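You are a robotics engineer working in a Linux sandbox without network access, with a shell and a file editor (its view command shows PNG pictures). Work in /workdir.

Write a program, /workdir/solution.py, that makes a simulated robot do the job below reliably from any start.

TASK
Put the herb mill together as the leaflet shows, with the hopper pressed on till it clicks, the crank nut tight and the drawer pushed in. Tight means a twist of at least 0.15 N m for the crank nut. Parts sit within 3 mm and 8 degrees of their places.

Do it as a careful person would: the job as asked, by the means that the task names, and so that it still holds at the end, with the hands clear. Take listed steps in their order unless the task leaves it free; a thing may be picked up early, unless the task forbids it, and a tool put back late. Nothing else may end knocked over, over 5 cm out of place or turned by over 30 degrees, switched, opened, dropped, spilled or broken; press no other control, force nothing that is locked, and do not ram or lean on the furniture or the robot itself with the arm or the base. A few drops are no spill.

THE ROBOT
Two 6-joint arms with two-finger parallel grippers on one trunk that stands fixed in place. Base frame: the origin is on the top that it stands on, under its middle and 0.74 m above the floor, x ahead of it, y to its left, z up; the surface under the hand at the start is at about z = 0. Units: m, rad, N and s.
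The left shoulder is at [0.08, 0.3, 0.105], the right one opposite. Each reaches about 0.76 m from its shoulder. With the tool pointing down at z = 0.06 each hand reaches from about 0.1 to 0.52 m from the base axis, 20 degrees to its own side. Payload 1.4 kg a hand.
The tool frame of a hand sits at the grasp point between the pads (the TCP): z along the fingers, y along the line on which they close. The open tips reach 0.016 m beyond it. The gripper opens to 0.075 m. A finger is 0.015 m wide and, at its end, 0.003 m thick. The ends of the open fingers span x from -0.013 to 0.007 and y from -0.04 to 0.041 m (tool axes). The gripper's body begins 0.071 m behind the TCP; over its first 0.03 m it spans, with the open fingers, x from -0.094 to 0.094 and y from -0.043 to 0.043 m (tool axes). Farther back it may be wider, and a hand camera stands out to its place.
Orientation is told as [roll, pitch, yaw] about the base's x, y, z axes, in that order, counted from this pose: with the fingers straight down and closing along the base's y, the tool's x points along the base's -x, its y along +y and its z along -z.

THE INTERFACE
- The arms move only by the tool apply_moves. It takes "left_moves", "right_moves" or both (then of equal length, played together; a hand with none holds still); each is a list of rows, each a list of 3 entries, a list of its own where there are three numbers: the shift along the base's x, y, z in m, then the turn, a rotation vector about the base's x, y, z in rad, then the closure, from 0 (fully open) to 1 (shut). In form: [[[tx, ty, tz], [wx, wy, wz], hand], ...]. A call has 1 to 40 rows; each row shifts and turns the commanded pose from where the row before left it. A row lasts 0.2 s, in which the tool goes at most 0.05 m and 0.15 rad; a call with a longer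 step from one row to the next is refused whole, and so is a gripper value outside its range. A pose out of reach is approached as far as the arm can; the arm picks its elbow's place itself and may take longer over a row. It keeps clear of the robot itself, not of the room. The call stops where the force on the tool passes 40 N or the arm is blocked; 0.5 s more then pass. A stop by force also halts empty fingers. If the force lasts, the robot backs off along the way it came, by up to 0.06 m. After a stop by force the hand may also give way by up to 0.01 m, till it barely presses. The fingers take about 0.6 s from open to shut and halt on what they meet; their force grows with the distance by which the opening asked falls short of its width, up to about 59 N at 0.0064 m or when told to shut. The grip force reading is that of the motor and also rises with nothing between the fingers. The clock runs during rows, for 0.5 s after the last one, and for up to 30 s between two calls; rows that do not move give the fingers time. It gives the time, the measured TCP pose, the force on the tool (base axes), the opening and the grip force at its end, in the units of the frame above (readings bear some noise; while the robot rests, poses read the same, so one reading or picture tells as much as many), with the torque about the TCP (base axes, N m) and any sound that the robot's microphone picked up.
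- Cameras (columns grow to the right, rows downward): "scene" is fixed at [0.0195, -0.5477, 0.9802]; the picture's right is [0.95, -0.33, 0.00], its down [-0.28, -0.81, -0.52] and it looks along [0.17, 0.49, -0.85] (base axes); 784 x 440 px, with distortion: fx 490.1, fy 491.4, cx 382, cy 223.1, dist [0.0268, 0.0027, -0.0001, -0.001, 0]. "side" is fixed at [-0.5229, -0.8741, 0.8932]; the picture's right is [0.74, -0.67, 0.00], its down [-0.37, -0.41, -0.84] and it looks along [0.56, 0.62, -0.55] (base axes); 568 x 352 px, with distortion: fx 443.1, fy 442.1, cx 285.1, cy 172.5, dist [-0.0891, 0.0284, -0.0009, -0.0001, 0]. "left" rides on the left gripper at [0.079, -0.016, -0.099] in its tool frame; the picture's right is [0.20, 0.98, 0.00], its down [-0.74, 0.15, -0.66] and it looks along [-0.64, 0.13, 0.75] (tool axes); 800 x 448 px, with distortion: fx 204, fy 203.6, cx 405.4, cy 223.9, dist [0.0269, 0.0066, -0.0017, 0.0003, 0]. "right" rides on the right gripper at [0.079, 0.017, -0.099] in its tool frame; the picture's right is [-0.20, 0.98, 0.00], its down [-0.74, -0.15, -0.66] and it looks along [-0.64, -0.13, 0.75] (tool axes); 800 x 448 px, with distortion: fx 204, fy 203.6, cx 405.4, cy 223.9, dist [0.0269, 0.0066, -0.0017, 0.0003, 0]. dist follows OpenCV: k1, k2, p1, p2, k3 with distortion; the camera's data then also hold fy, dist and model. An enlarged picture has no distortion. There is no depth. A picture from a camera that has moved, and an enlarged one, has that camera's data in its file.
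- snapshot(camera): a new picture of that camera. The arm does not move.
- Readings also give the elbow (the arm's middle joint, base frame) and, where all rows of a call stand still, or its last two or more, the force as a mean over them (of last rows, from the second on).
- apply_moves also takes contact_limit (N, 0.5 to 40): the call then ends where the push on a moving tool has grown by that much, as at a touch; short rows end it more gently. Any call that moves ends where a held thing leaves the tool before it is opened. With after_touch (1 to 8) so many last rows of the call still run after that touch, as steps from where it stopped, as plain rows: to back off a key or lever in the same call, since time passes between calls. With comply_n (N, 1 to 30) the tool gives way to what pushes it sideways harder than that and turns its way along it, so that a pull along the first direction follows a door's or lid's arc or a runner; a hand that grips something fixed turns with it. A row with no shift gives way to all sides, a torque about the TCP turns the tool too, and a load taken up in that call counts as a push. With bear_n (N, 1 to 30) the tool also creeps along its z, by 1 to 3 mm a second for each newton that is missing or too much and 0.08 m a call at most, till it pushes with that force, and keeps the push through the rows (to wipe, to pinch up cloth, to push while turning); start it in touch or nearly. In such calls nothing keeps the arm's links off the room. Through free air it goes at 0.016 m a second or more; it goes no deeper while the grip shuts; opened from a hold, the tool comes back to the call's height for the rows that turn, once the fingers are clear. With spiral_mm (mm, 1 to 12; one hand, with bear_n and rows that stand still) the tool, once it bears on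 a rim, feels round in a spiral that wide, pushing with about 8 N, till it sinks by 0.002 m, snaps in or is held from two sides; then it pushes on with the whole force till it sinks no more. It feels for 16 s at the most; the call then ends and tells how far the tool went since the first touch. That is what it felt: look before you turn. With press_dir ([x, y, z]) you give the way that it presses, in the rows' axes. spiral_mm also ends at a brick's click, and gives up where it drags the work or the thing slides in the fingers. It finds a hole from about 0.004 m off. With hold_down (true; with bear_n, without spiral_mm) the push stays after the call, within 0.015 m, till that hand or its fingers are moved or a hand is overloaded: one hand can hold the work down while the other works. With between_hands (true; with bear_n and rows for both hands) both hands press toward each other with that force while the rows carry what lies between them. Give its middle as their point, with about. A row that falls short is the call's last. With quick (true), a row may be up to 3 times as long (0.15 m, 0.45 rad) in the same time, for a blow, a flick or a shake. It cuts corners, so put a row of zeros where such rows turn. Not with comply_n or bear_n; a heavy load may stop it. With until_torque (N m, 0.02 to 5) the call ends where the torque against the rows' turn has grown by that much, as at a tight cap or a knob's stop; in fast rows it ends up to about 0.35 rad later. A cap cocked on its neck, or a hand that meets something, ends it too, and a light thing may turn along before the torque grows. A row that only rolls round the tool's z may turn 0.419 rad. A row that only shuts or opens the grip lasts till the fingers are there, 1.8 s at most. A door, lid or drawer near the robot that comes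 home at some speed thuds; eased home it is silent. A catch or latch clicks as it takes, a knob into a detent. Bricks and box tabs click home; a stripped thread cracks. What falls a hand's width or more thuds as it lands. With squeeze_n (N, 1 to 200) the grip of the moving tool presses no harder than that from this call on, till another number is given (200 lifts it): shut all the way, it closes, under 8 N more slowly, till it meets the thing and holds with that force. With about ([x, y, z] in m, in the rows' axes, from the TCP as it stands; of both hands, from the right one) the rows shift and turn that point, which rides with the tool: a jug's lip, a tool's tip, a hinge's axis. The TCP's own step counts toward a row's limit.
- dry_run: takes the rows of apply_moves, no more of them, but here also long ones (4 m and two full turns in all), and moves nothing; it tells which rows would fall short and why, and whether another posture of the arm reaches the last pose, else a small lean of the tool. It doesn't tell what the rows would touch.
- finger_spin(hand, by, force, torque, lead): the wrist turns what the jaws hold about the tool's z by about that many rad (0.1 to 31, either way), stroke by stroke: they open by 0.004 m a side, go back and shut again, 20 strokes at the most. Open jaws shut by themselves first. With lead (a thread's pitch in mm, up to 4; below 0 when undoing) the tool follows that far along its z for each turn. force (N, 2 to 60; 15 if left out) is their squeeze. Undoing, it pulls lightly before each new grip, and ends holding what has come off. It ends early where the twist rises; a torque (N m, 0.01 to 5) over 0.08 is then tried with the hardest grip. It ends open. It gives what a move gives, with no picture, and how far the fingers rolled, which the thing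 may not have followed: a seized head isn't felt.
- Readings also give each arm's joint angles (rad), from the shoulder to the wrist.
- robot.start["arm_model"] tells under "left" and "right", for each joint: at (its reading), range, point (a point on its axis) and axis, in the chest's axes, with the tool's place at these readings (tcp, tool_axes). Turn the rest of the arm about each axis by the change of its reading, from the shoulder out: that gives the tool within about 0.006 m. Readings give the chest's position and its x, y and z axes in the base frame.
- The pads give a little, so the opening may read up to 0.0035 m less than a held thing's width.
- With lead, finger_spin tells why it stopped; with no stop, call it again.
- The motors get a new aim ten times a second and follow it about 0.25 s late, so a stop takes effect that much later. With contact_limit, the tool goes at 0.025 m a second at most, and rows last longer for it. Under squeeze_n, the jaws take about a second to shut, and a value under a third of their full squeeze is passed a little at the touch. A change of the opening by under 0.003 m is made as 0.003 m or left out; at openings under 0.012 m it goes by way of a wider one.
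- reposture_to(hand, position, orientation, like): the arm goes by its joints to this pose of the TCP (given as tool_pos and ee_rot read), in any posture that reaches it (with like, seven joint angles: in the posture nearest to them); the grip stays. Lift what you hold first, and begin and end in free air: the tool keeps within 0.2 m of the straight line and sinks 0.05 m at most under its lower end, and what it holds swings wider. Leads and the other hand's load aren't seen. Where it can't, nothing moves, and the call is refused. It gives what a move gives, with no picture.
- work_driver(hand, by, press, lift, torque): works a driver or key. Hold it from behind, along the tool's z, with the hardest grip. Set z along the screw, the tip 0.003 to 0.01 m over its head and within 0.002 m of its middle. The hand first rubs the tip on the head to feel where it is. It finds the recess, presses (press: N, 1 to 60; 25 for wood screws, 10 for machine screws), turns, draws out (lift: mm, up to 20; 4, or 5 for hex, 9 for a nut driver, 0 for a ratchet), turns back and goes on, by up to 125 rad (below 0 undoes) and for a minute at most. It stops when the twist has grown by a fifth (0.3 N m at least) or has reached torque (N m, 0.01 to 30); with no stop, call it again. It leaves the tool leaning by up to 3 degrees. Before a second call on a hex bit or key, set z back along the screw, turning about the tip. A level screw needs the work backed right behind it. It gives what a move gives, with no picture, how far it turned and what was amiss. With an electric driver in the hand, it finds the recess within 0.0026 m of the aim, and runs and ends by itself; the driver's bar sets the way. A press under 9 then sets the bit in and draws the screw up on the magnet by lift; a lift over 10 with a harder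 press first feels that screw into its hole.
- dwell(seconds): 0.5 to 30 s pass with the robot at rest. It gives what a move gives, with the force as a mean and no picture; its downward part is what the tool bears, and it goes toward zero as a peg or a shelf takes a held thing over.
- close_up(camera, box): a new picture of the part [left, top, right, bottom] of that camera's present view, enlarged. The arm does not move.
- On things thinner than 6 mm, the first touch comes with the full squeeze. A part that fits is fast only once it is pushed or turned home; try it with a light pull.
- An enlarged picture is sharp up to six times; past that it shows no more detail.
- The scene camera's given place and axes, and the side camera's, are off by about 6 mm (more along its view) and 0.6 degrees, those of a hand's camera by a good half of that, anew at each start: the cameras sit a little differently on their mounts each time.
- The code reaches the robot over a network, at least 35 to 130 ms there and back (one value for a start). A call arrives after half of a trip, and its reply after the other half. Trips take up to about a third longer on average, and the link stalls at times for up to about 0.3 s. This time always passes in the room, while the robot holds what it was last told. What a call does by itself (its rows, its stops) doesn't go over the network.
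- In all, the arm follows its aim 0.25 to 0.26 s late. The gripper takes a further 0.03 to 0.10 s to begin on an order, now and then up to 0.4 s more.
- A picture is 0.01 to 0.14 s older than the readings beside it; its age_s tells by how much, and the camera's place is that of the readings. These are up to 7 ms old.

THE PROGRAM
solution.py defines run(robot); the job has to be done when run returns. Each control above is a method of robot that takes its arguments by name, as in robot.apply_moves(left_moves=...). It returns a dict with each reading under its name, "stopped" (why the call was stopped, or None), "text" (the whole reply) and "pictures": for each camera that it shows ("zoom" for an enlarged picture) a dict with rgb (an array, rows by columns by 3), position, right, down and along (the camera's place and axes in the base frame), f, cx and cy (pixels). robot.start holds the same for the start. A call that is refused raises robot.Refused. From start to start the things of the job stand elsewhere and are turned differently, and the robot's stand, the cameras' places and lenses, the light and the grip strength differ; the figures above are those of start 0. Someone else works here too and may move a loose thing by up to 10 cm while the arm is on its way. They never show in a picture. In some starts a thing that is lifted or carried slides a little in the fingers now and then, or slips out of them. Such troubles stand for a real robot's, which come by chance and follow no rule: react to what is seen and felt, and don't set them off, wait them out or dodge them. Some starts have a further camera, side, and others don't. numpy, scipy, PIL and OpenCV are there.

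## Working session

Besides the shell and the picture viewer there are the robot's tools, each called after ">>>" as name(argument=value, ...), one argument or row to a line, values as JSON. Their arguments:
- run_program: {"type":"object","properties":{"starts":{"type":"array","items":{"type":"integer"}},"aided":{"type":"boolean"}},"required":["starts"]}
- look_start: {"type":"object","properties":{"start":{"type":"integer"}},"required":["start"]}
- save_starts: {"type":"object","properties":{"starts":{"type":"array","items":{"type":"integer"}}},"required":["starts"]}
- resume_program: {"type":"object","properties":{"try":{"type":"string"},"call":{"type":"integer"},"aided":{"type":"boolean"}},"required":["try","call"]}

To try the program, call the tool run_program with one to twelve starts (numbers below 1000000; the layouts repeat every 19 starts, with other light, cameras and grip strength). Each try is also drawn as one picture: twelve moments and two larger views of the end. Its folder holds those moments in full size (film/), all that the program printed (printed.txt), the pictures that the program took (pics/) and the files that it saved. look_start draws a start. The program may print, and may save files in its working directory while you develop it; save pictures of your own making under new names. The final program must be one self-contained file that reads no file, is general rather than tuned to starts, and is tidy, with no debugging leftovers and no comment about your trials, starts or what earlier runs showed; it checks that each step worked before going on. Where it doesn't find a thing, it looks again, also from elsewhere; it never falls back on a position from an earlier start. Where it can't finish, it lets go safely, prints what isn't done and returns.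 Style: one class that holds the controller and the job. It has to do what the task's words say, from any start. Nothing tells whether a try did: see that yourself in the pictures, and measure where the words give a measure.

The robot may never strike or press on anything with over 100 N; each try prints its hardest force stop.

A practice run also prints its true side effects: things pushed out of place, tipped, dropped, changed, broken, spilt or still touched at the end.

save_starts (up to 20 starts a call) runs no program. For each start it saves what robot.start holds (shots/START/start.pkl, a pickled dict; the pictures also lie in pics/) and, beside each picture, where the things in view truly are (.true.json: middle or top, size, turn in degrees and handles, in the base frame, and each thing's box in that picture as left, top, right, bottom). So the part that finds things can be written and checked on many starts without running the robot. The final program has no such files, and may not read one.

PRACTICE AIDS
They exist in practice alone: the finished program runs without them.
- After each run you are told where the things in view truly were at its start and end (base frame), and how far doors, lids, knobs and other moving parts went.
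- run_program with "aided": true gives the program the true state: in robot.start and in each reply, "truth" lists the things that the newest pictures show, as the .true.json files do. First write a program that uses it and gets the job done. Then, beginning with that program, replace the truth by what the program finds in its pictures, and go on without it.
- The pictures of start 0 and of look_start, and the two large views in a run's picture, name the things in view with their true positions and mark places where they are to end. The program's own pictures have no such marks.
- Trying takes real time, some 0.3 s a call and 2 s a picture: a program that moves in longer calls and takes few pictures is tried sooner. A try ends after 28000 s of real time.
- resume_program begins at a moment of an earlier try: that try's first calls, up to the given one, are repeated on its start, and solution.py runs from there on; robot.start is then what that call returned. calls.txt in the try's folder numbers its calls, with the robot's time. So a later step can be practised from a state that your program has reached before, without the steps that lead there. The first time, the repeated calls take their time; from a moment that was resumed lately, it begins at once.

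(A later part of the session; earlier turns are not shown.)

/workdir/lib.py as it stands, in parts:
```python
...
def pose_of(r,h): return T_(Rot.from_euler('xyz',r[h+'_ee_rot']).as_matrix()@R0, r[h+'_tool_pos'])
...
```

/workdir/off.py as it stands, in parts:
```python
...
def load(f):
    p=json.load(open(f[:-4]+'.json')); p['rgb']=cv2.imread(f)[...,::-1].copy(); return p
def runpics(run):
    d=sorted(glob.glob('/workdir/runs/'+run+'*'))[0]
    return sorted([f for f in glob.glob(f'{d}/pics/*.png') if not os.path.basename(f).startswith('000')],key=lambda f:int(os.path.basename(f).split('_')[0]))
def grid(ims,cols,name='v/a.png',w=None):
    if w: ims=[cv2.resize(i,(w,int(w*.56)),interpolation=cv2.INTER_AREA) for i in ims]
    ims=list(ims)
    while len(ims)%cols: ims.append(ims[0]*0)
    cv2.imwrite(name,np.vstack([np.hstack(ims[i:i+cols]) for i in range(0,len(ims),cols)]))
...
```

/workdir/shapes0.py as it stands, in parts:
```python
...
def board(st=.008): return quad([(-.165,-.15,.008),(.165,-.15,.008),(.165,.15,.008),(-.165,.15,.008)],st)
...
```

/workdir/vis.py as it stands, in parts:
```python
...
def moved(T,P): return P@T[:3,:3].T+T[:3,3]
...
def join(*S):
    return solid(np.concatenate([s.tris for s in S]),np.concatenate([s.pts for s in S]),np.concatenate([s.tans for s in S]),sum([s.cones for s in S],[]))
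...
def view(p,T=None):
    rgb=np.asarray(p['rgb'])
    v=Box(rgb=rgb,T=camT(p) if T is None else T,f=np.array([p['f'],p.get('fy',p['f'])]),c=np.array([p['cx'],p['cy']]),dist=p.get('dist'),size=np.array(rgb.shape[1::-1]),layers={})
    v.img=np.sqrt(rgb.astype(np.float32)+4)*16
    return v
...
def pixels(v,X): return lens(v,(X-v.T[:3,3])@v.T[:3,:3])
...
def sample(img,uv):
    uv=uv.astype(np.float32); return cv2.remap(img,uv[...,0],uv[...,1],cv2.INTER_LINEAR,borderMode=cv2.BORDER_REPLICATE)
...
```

View /workdir/v/a.png

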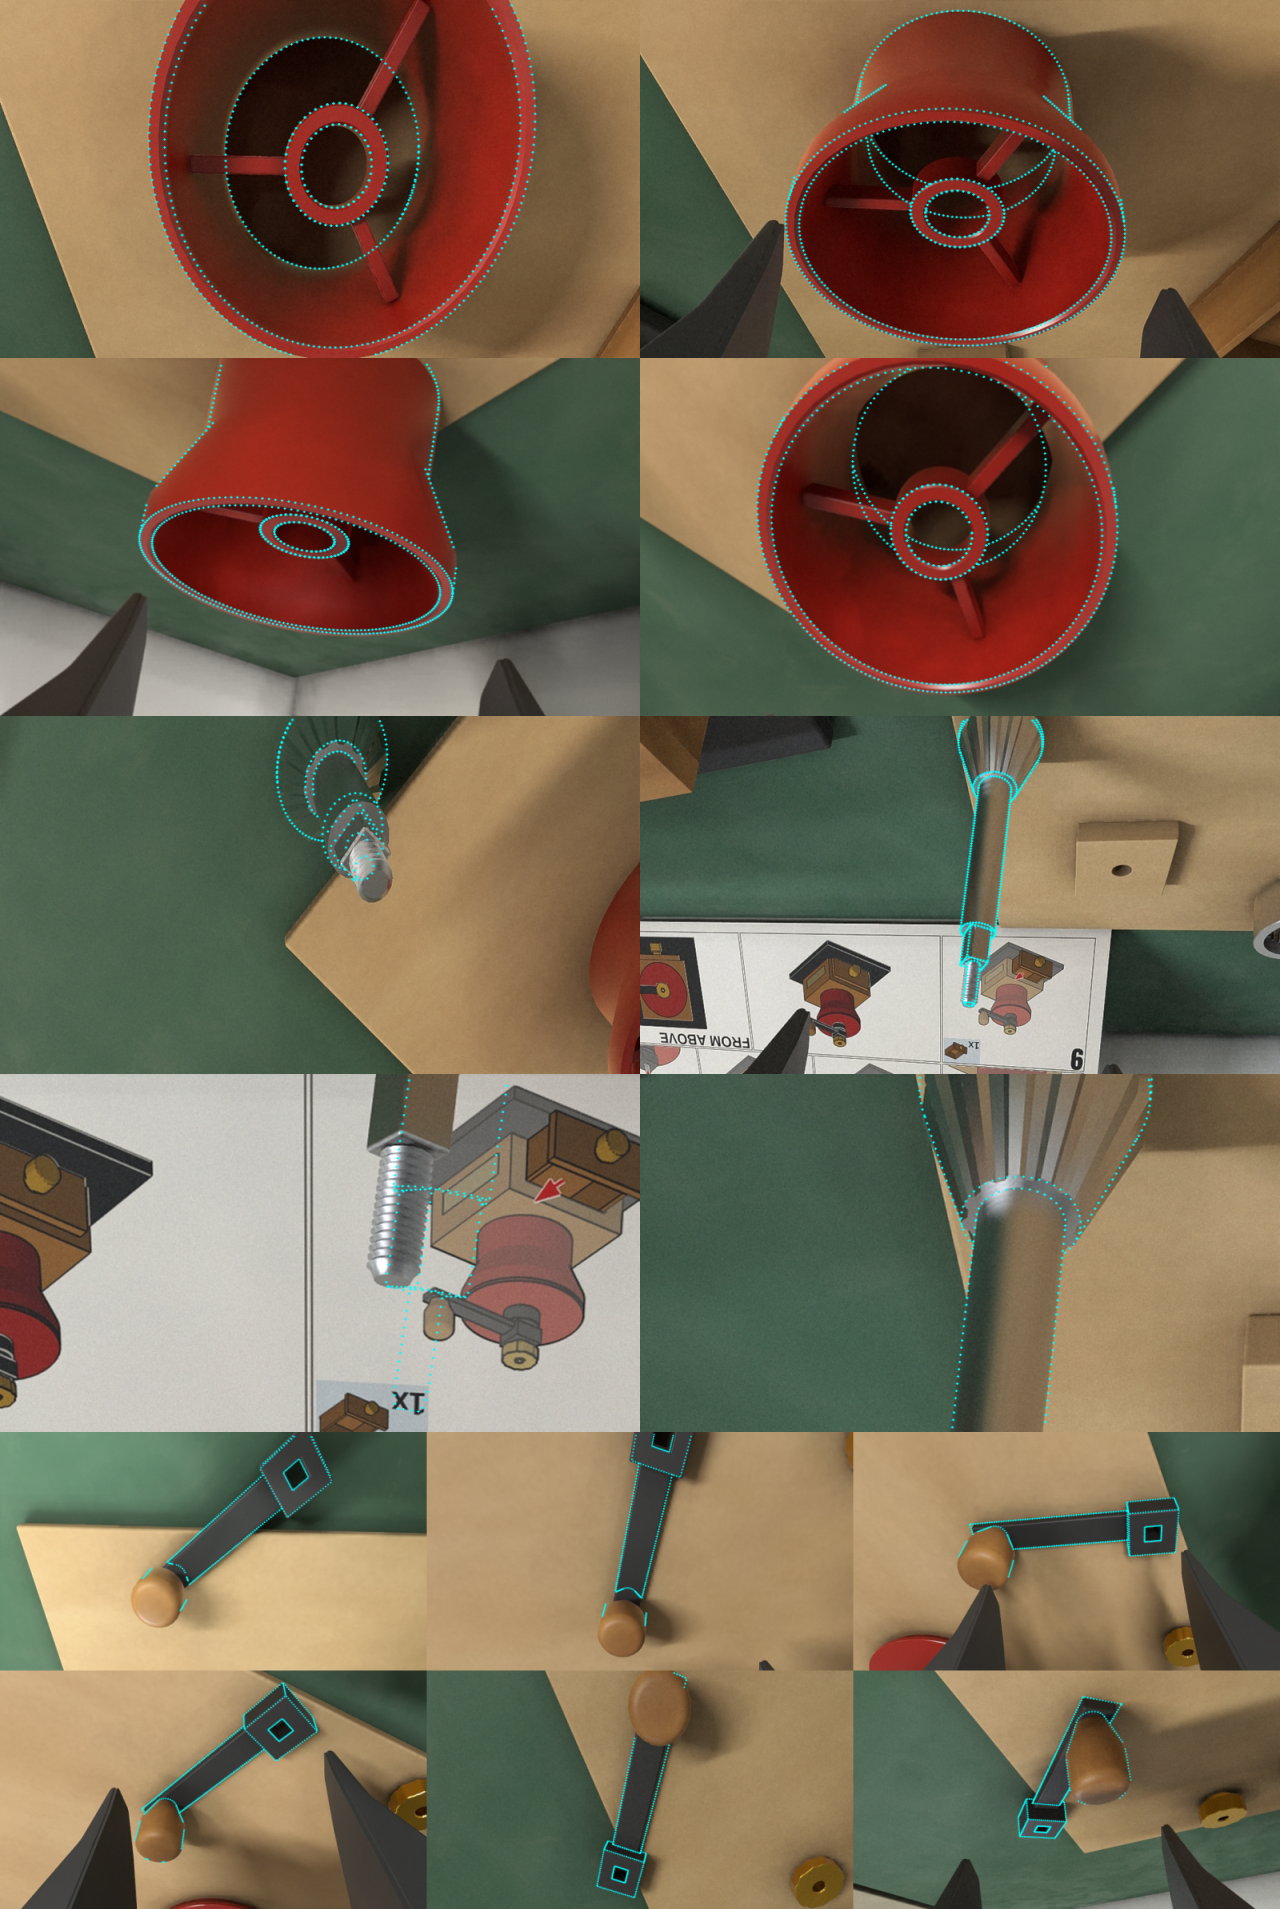

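```bash
cd /workdir && python3 - <<'E'
from off import *
def feat(rgb):
    l=np.log(cv2.GaussianBlur(rgb.astype(np.float32),(0,0),1)+3); return l[...,0]-l[...,1],l[...,2]-l[...,1],l[...,1]
for k in range(19):
    s=''
    for c in ('left','right','scene'):
        p=load(f'shots/{k}/pics/000_{c}.png'); u,w,g=feat(p['rgb'])
        gr=(u<-.2)&(g>3); bo=(u>.12)&(u<.4)&(w<-.25)&(w>-.6)&(g>4); ne=(abs(u)<.12)&(abs(w)<.2)&(g>4.5)
        s+=' | '+' '.join('%5.2f %5.2f %3d;'%(np.median(u[m]),np.median(w[m]),np.exp(np.median(g[m]))) if m.sum()>200 else '      --        ' for m in (gr,bo,ne))
    print(k,s)
ims=[]
for run,idx in (('004_start0',range(3,22)),('006_start14',range(2,15,2)),('006_start5',range(2,19,2)),('006_start16',range(2,23,2))):
    H=np.zeros((300,300,3),np.float32);N=np.zeros((300,300))
    for i in idx:
        p=load(runpics(run)[i-1]); u,w,g=feat(p['rgb']); x=np.clip((u+1)*100,0,299).astype(int); y=np.clip((-w+.5)*100,0,299).astype(int)
        np.add.at(H,(y,x),p['rgb'][...,::-1]); np.add.at(N,(y,x),1)
    im=H/np.maximum(N,1)[...,None]; im=im/np.maximum(im.max(2,keepdims=True),1)*np.clip(np.log10(N+1)/4,0,1)[...,None]*255
    im[::50]=90; im[:,::50]=90; ims.append(im.astype(np.uint8))
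grid(ims,4)
E
```

```text
0  | -0.25 -0.24  92;  0.20 -0.37 149;  0.03 -0.08 188; | -0.27 -0.21 139;  0.17 -0.32 193;  0.03 -0.07 212; | -0.31 -0.20 102;  0.16 -0.32 160; -0.02 -0.02 190;
1  | -0.29 -0.25  95;  0.16 -0.37 158; -0.01 -0.07 205; | -0.28 -0.26  98;  0.16 -0.35 165;  0.01 -0.09 182; | -0.29 -0.25  96;  0.18 -0.37 129;  0.00 -0.06 180;
2  | -0.24 -0.23  91;  0.20 -0.35 164;  0.04 -0.07 202; | -0.25 -0.19 122;  0.19 -0.31 173;  0.05 -0.08 173; | -0.31 -0.20  93;  0.16 -0.31 138; -0.01 -0.02 168;
3  | -0.24 -0.25  99;  0.20 -0.35 161;  0.03 -0.06 215; | -0.29 -0.20 114;  0.17 -0.35 155;  0.01 -0.05 202; | -0.27 -0.23  90;  0.19 -0.35 133;  0.02 -0.05 199;
4  | -0.27 -0.21  74;  0.20 -0.32 131;  0.02 -0.03 166; | -0.30 -0.16 108;  0.15 -0.27 163;  0.00 -0.02 188; | -0.32 -0.17  71;  0.16 -0.29 117; -0.02  0.01 151;
5  | -0.30 -0.18  72;  0.17 -0.30 119; -0.00 -0.02 153; | -0.28 -0.20  89;  0.18 -0.32 146;  0.04 -0.07 156; | -0.31 -0.18  77;  0.17 -0.30 120; -0.01 -0.01 165;
6  | -0.31 -0.19  73;  0.15 -0.31 125; -0.01 -0.03 147; | -0.28 -0.17 106;  0.16 -0.30 159;  0.02 -0.07 165; | -0.28 -0.20  75;  0.20 -0.31 119;  0.02 -0.03 142;
7  | -0.30 -0.21  88;  0.16 -0.31 146;  0.00 -0.04 177; | -0.29 -0.19 129;  0.16 -0.31 174;  0.01 -0.05 218; | -0.33 -0.20  90;  0.16 -0.33 114; -0.02 -0.02 190;
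8  | -0.25 -0.29  69;  0.21 -0.40 130;  0.05 -0.12 165; | -0.31 -0.23  87;  0.16 -0.36 126;  0.01 -0.09 148; | -0.30 -0.24  77;  0.17 -0.36 124; -0.01 -0.06 136;
9  | -0.29 -0.16  71;  0.17 -0.29 119; -0.01 -0.01 181; | -0.28 -0.18  81;  0.20 -0.32 115;  0.03 -0.05 156; | -0.27 -0.23  83;  0.22 -0.36 101;  0.02 -0.05 178;
10  | -0.24 -0.29  74;  0.23 -0.41 114;  0.05 -0.11 155; | -0.28 -0.25  88;  0.17 -0.35 164;  0.03 -0.11 171; | -0.28 -0.27  80;  0.19 -0.39 134;  0.02 -0.09 153;
11  | -0.26 -0.22  91;  0.18 -0.34 160;  0.02 -0.06 203; | -0.27 -0.21  92;  0.19 -0.33 152;  0.05 -0.09 164; | -0.34 -0.15 109;  0.14 -0.30 128; -0.05  0.01 197;
12  | -0.26 -0.23  82;  0.19 -0.34 152;  0.03 -0.06 172; | -0.27 -0.23  88;  0.18 -0.36 140;  0.04 -0.10 165; | -0.26 -0.24  80;  0.21 -0.36 106;  0.03 -0.06 158;
13  | -0.28 -0.19  95;  0.17 -0.32 132;  0.00 -0.03 196; | -0.27 -0.20 100;  0.20 -0.33 136;  0.04 -0.07 197; | -0.21 -0.26  92;  0.25 -0.36 143;  0.08 -0.07 194;
14  | -0.27 -0.25  68;  0.19 -0.37 121;  0.03 -0.08 163; | -0.31 -0.22  84;  0.16 -0.35 131;  0.01 -0.08 151; | -0.28 -0.26  78;  0.20 -0.38 103;  0.02 -0.08 156;
15  | -0.34 -0.15  60;  0.15 -0.28 107; -0.03  0.02 152; | -0.37 -0.12  81;  0.13 -0.26  95; -0.05  0.02 149; | -0.30 -0.15  83;  0.18 -0.28 101; -0.01  0.03 174;
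16  | -0.26 -0.23  75;  0.20 -0.34 142;  0.03 -0.04 173; | -0.29 -0.21  96;  0.17 -0.34 132;  0.02 -0.06 162; | -0.26 -0.22 104;  0.21 -0.35 130;  0.02 -0.04 196;
17  | -0.28 -0.19  75;  0.18 -0.32 129;  0.01 -0.03 175; | -0.33 -0.14 103;  0.14 -0.28 117; -0.02 -0.02 164; | -0.33 -0.15  88;  0.16 -0.28 109; -0.03  0.02 163;
18  | -0.21 -0.24  67;  0.24 -0.36 128;  0.08 -0.07 174; | -0.25 -0.20  82;  0.21 -0.36 121;  0.05 -0.07 148; | -0.29 -0.19  83;  0.19 -0.32 108;  0.01 -0.01 166;
```

View /workdir/v/a.png

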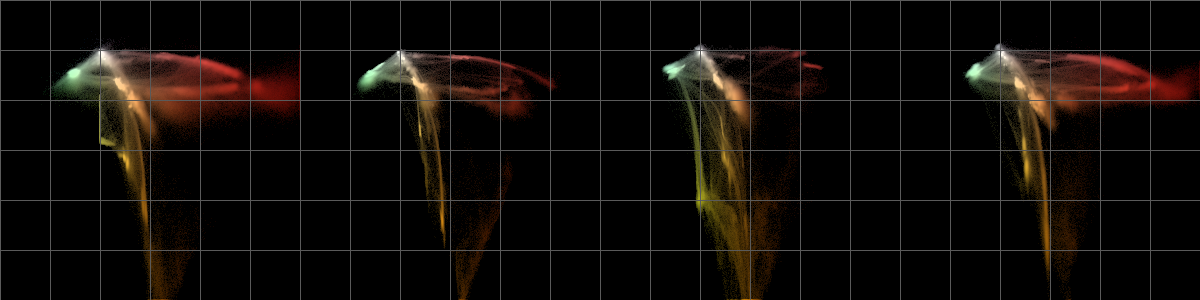

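```bash
cd /workdir
python3 - <<'E'
from off import *
import pickle
f=runpics('006_start10'); log=pickle.load(open('runs/006_start10/log.pkl','rb'))
R=[]
for e in log:
    if e[0]=='pic': R.append(last)
    else: last=e[3]
ims=[]
for k,plane in ((3,'y'),(7,'x')):
    v=view(load(f[k-1])); T=pose_of(R[k-1],'right')
    a,b=np.meshgrid(np.arange(-.12,.1201,.00025)-(0.02 if plane=='y' else 0),np.arange(-.16,.04,.00025))
    P=np.stack([a,0*a,b] if plane=='y' else [0*a,a,b],-1)
    im=sample(v.rgb[...,::-1].copy(),pixels(v,moved(T,P)))
    for i in range(0,im.shape[0],40): im[i]=im[i]*.6+100
    for i in range(0,im.shape[1],40): im[:,i]=im[:,i]*.6+100
    cv2.circle(im,(560 if plane=='y' else 480,640),5,(255,255,0),-1)
    ims.append(im[:,60:900])
grid(ims,2)
grid([load(f[k-1])['rgb'][...,::-1] for k in (14,16)],2,'v/b.png')
b=cv2.imread('v/b.png'); cv2.imwrite('v/b.png',(255*(b/255)**.6).astype(np.uint8))
E
```

```text
(no output)
```

View /workdir/v/a.png

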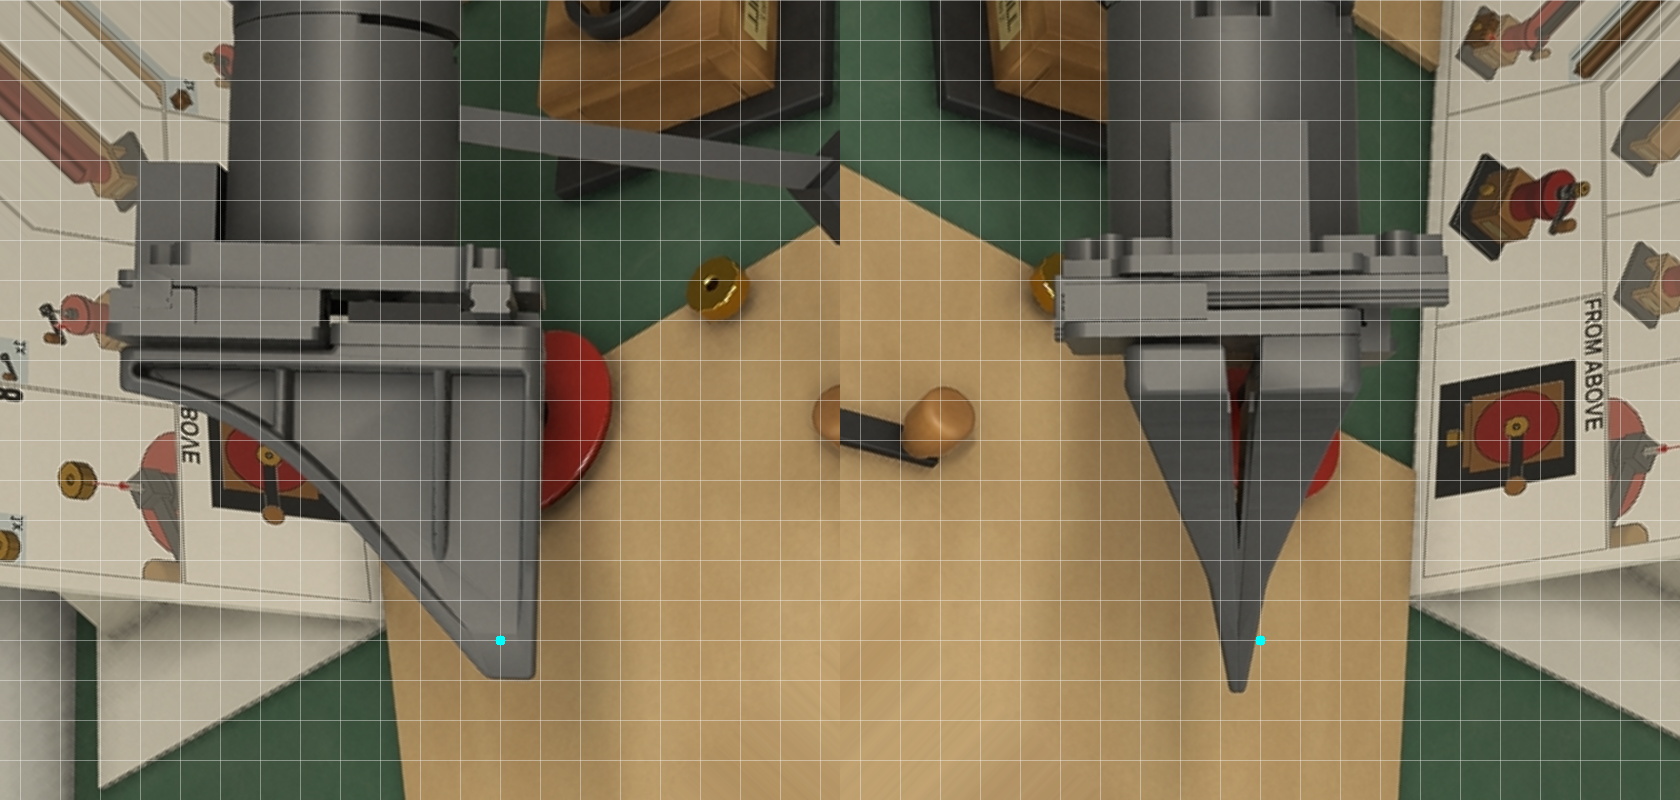

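View /workdir/v/b.png

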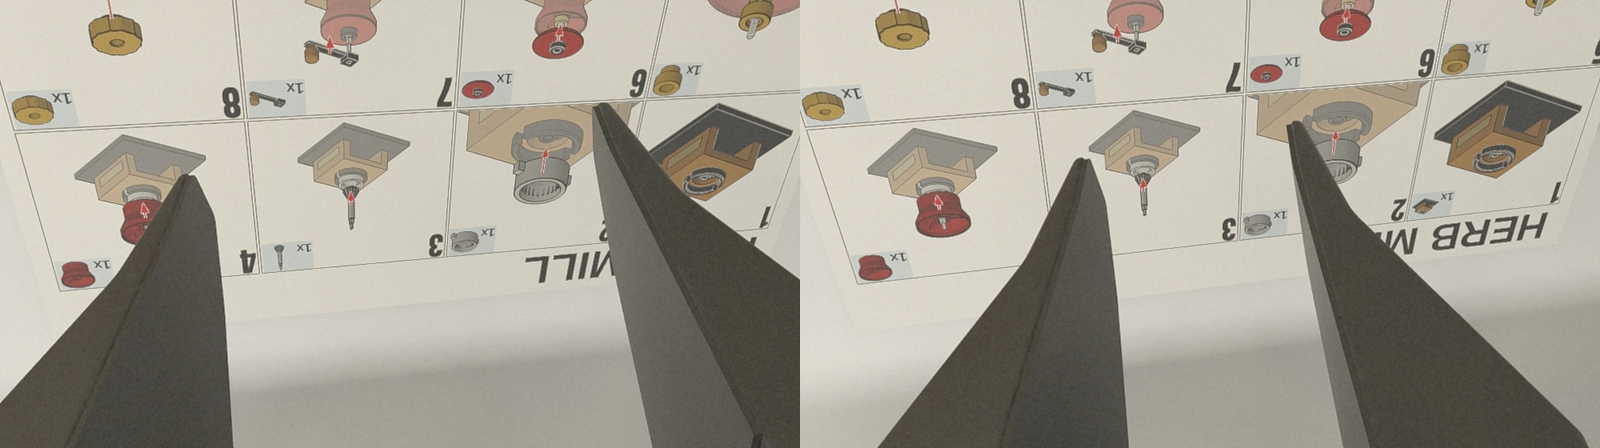

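```bash
cd /workdir
python3 - <<'E'
import cv2,numpy as np
a=cv2.imread('start0/pics/000_scene.png'); b=cv2.imread('start0/pics/000_side.png')
b=cv2.resize(b,(int(b.shape[1]*a.shape[0]/b.shape[0]),a.shape[0]))
cv2.imwrite('v/a.png',np.hstack([a,b]))
E
```

```text
(no output)
```

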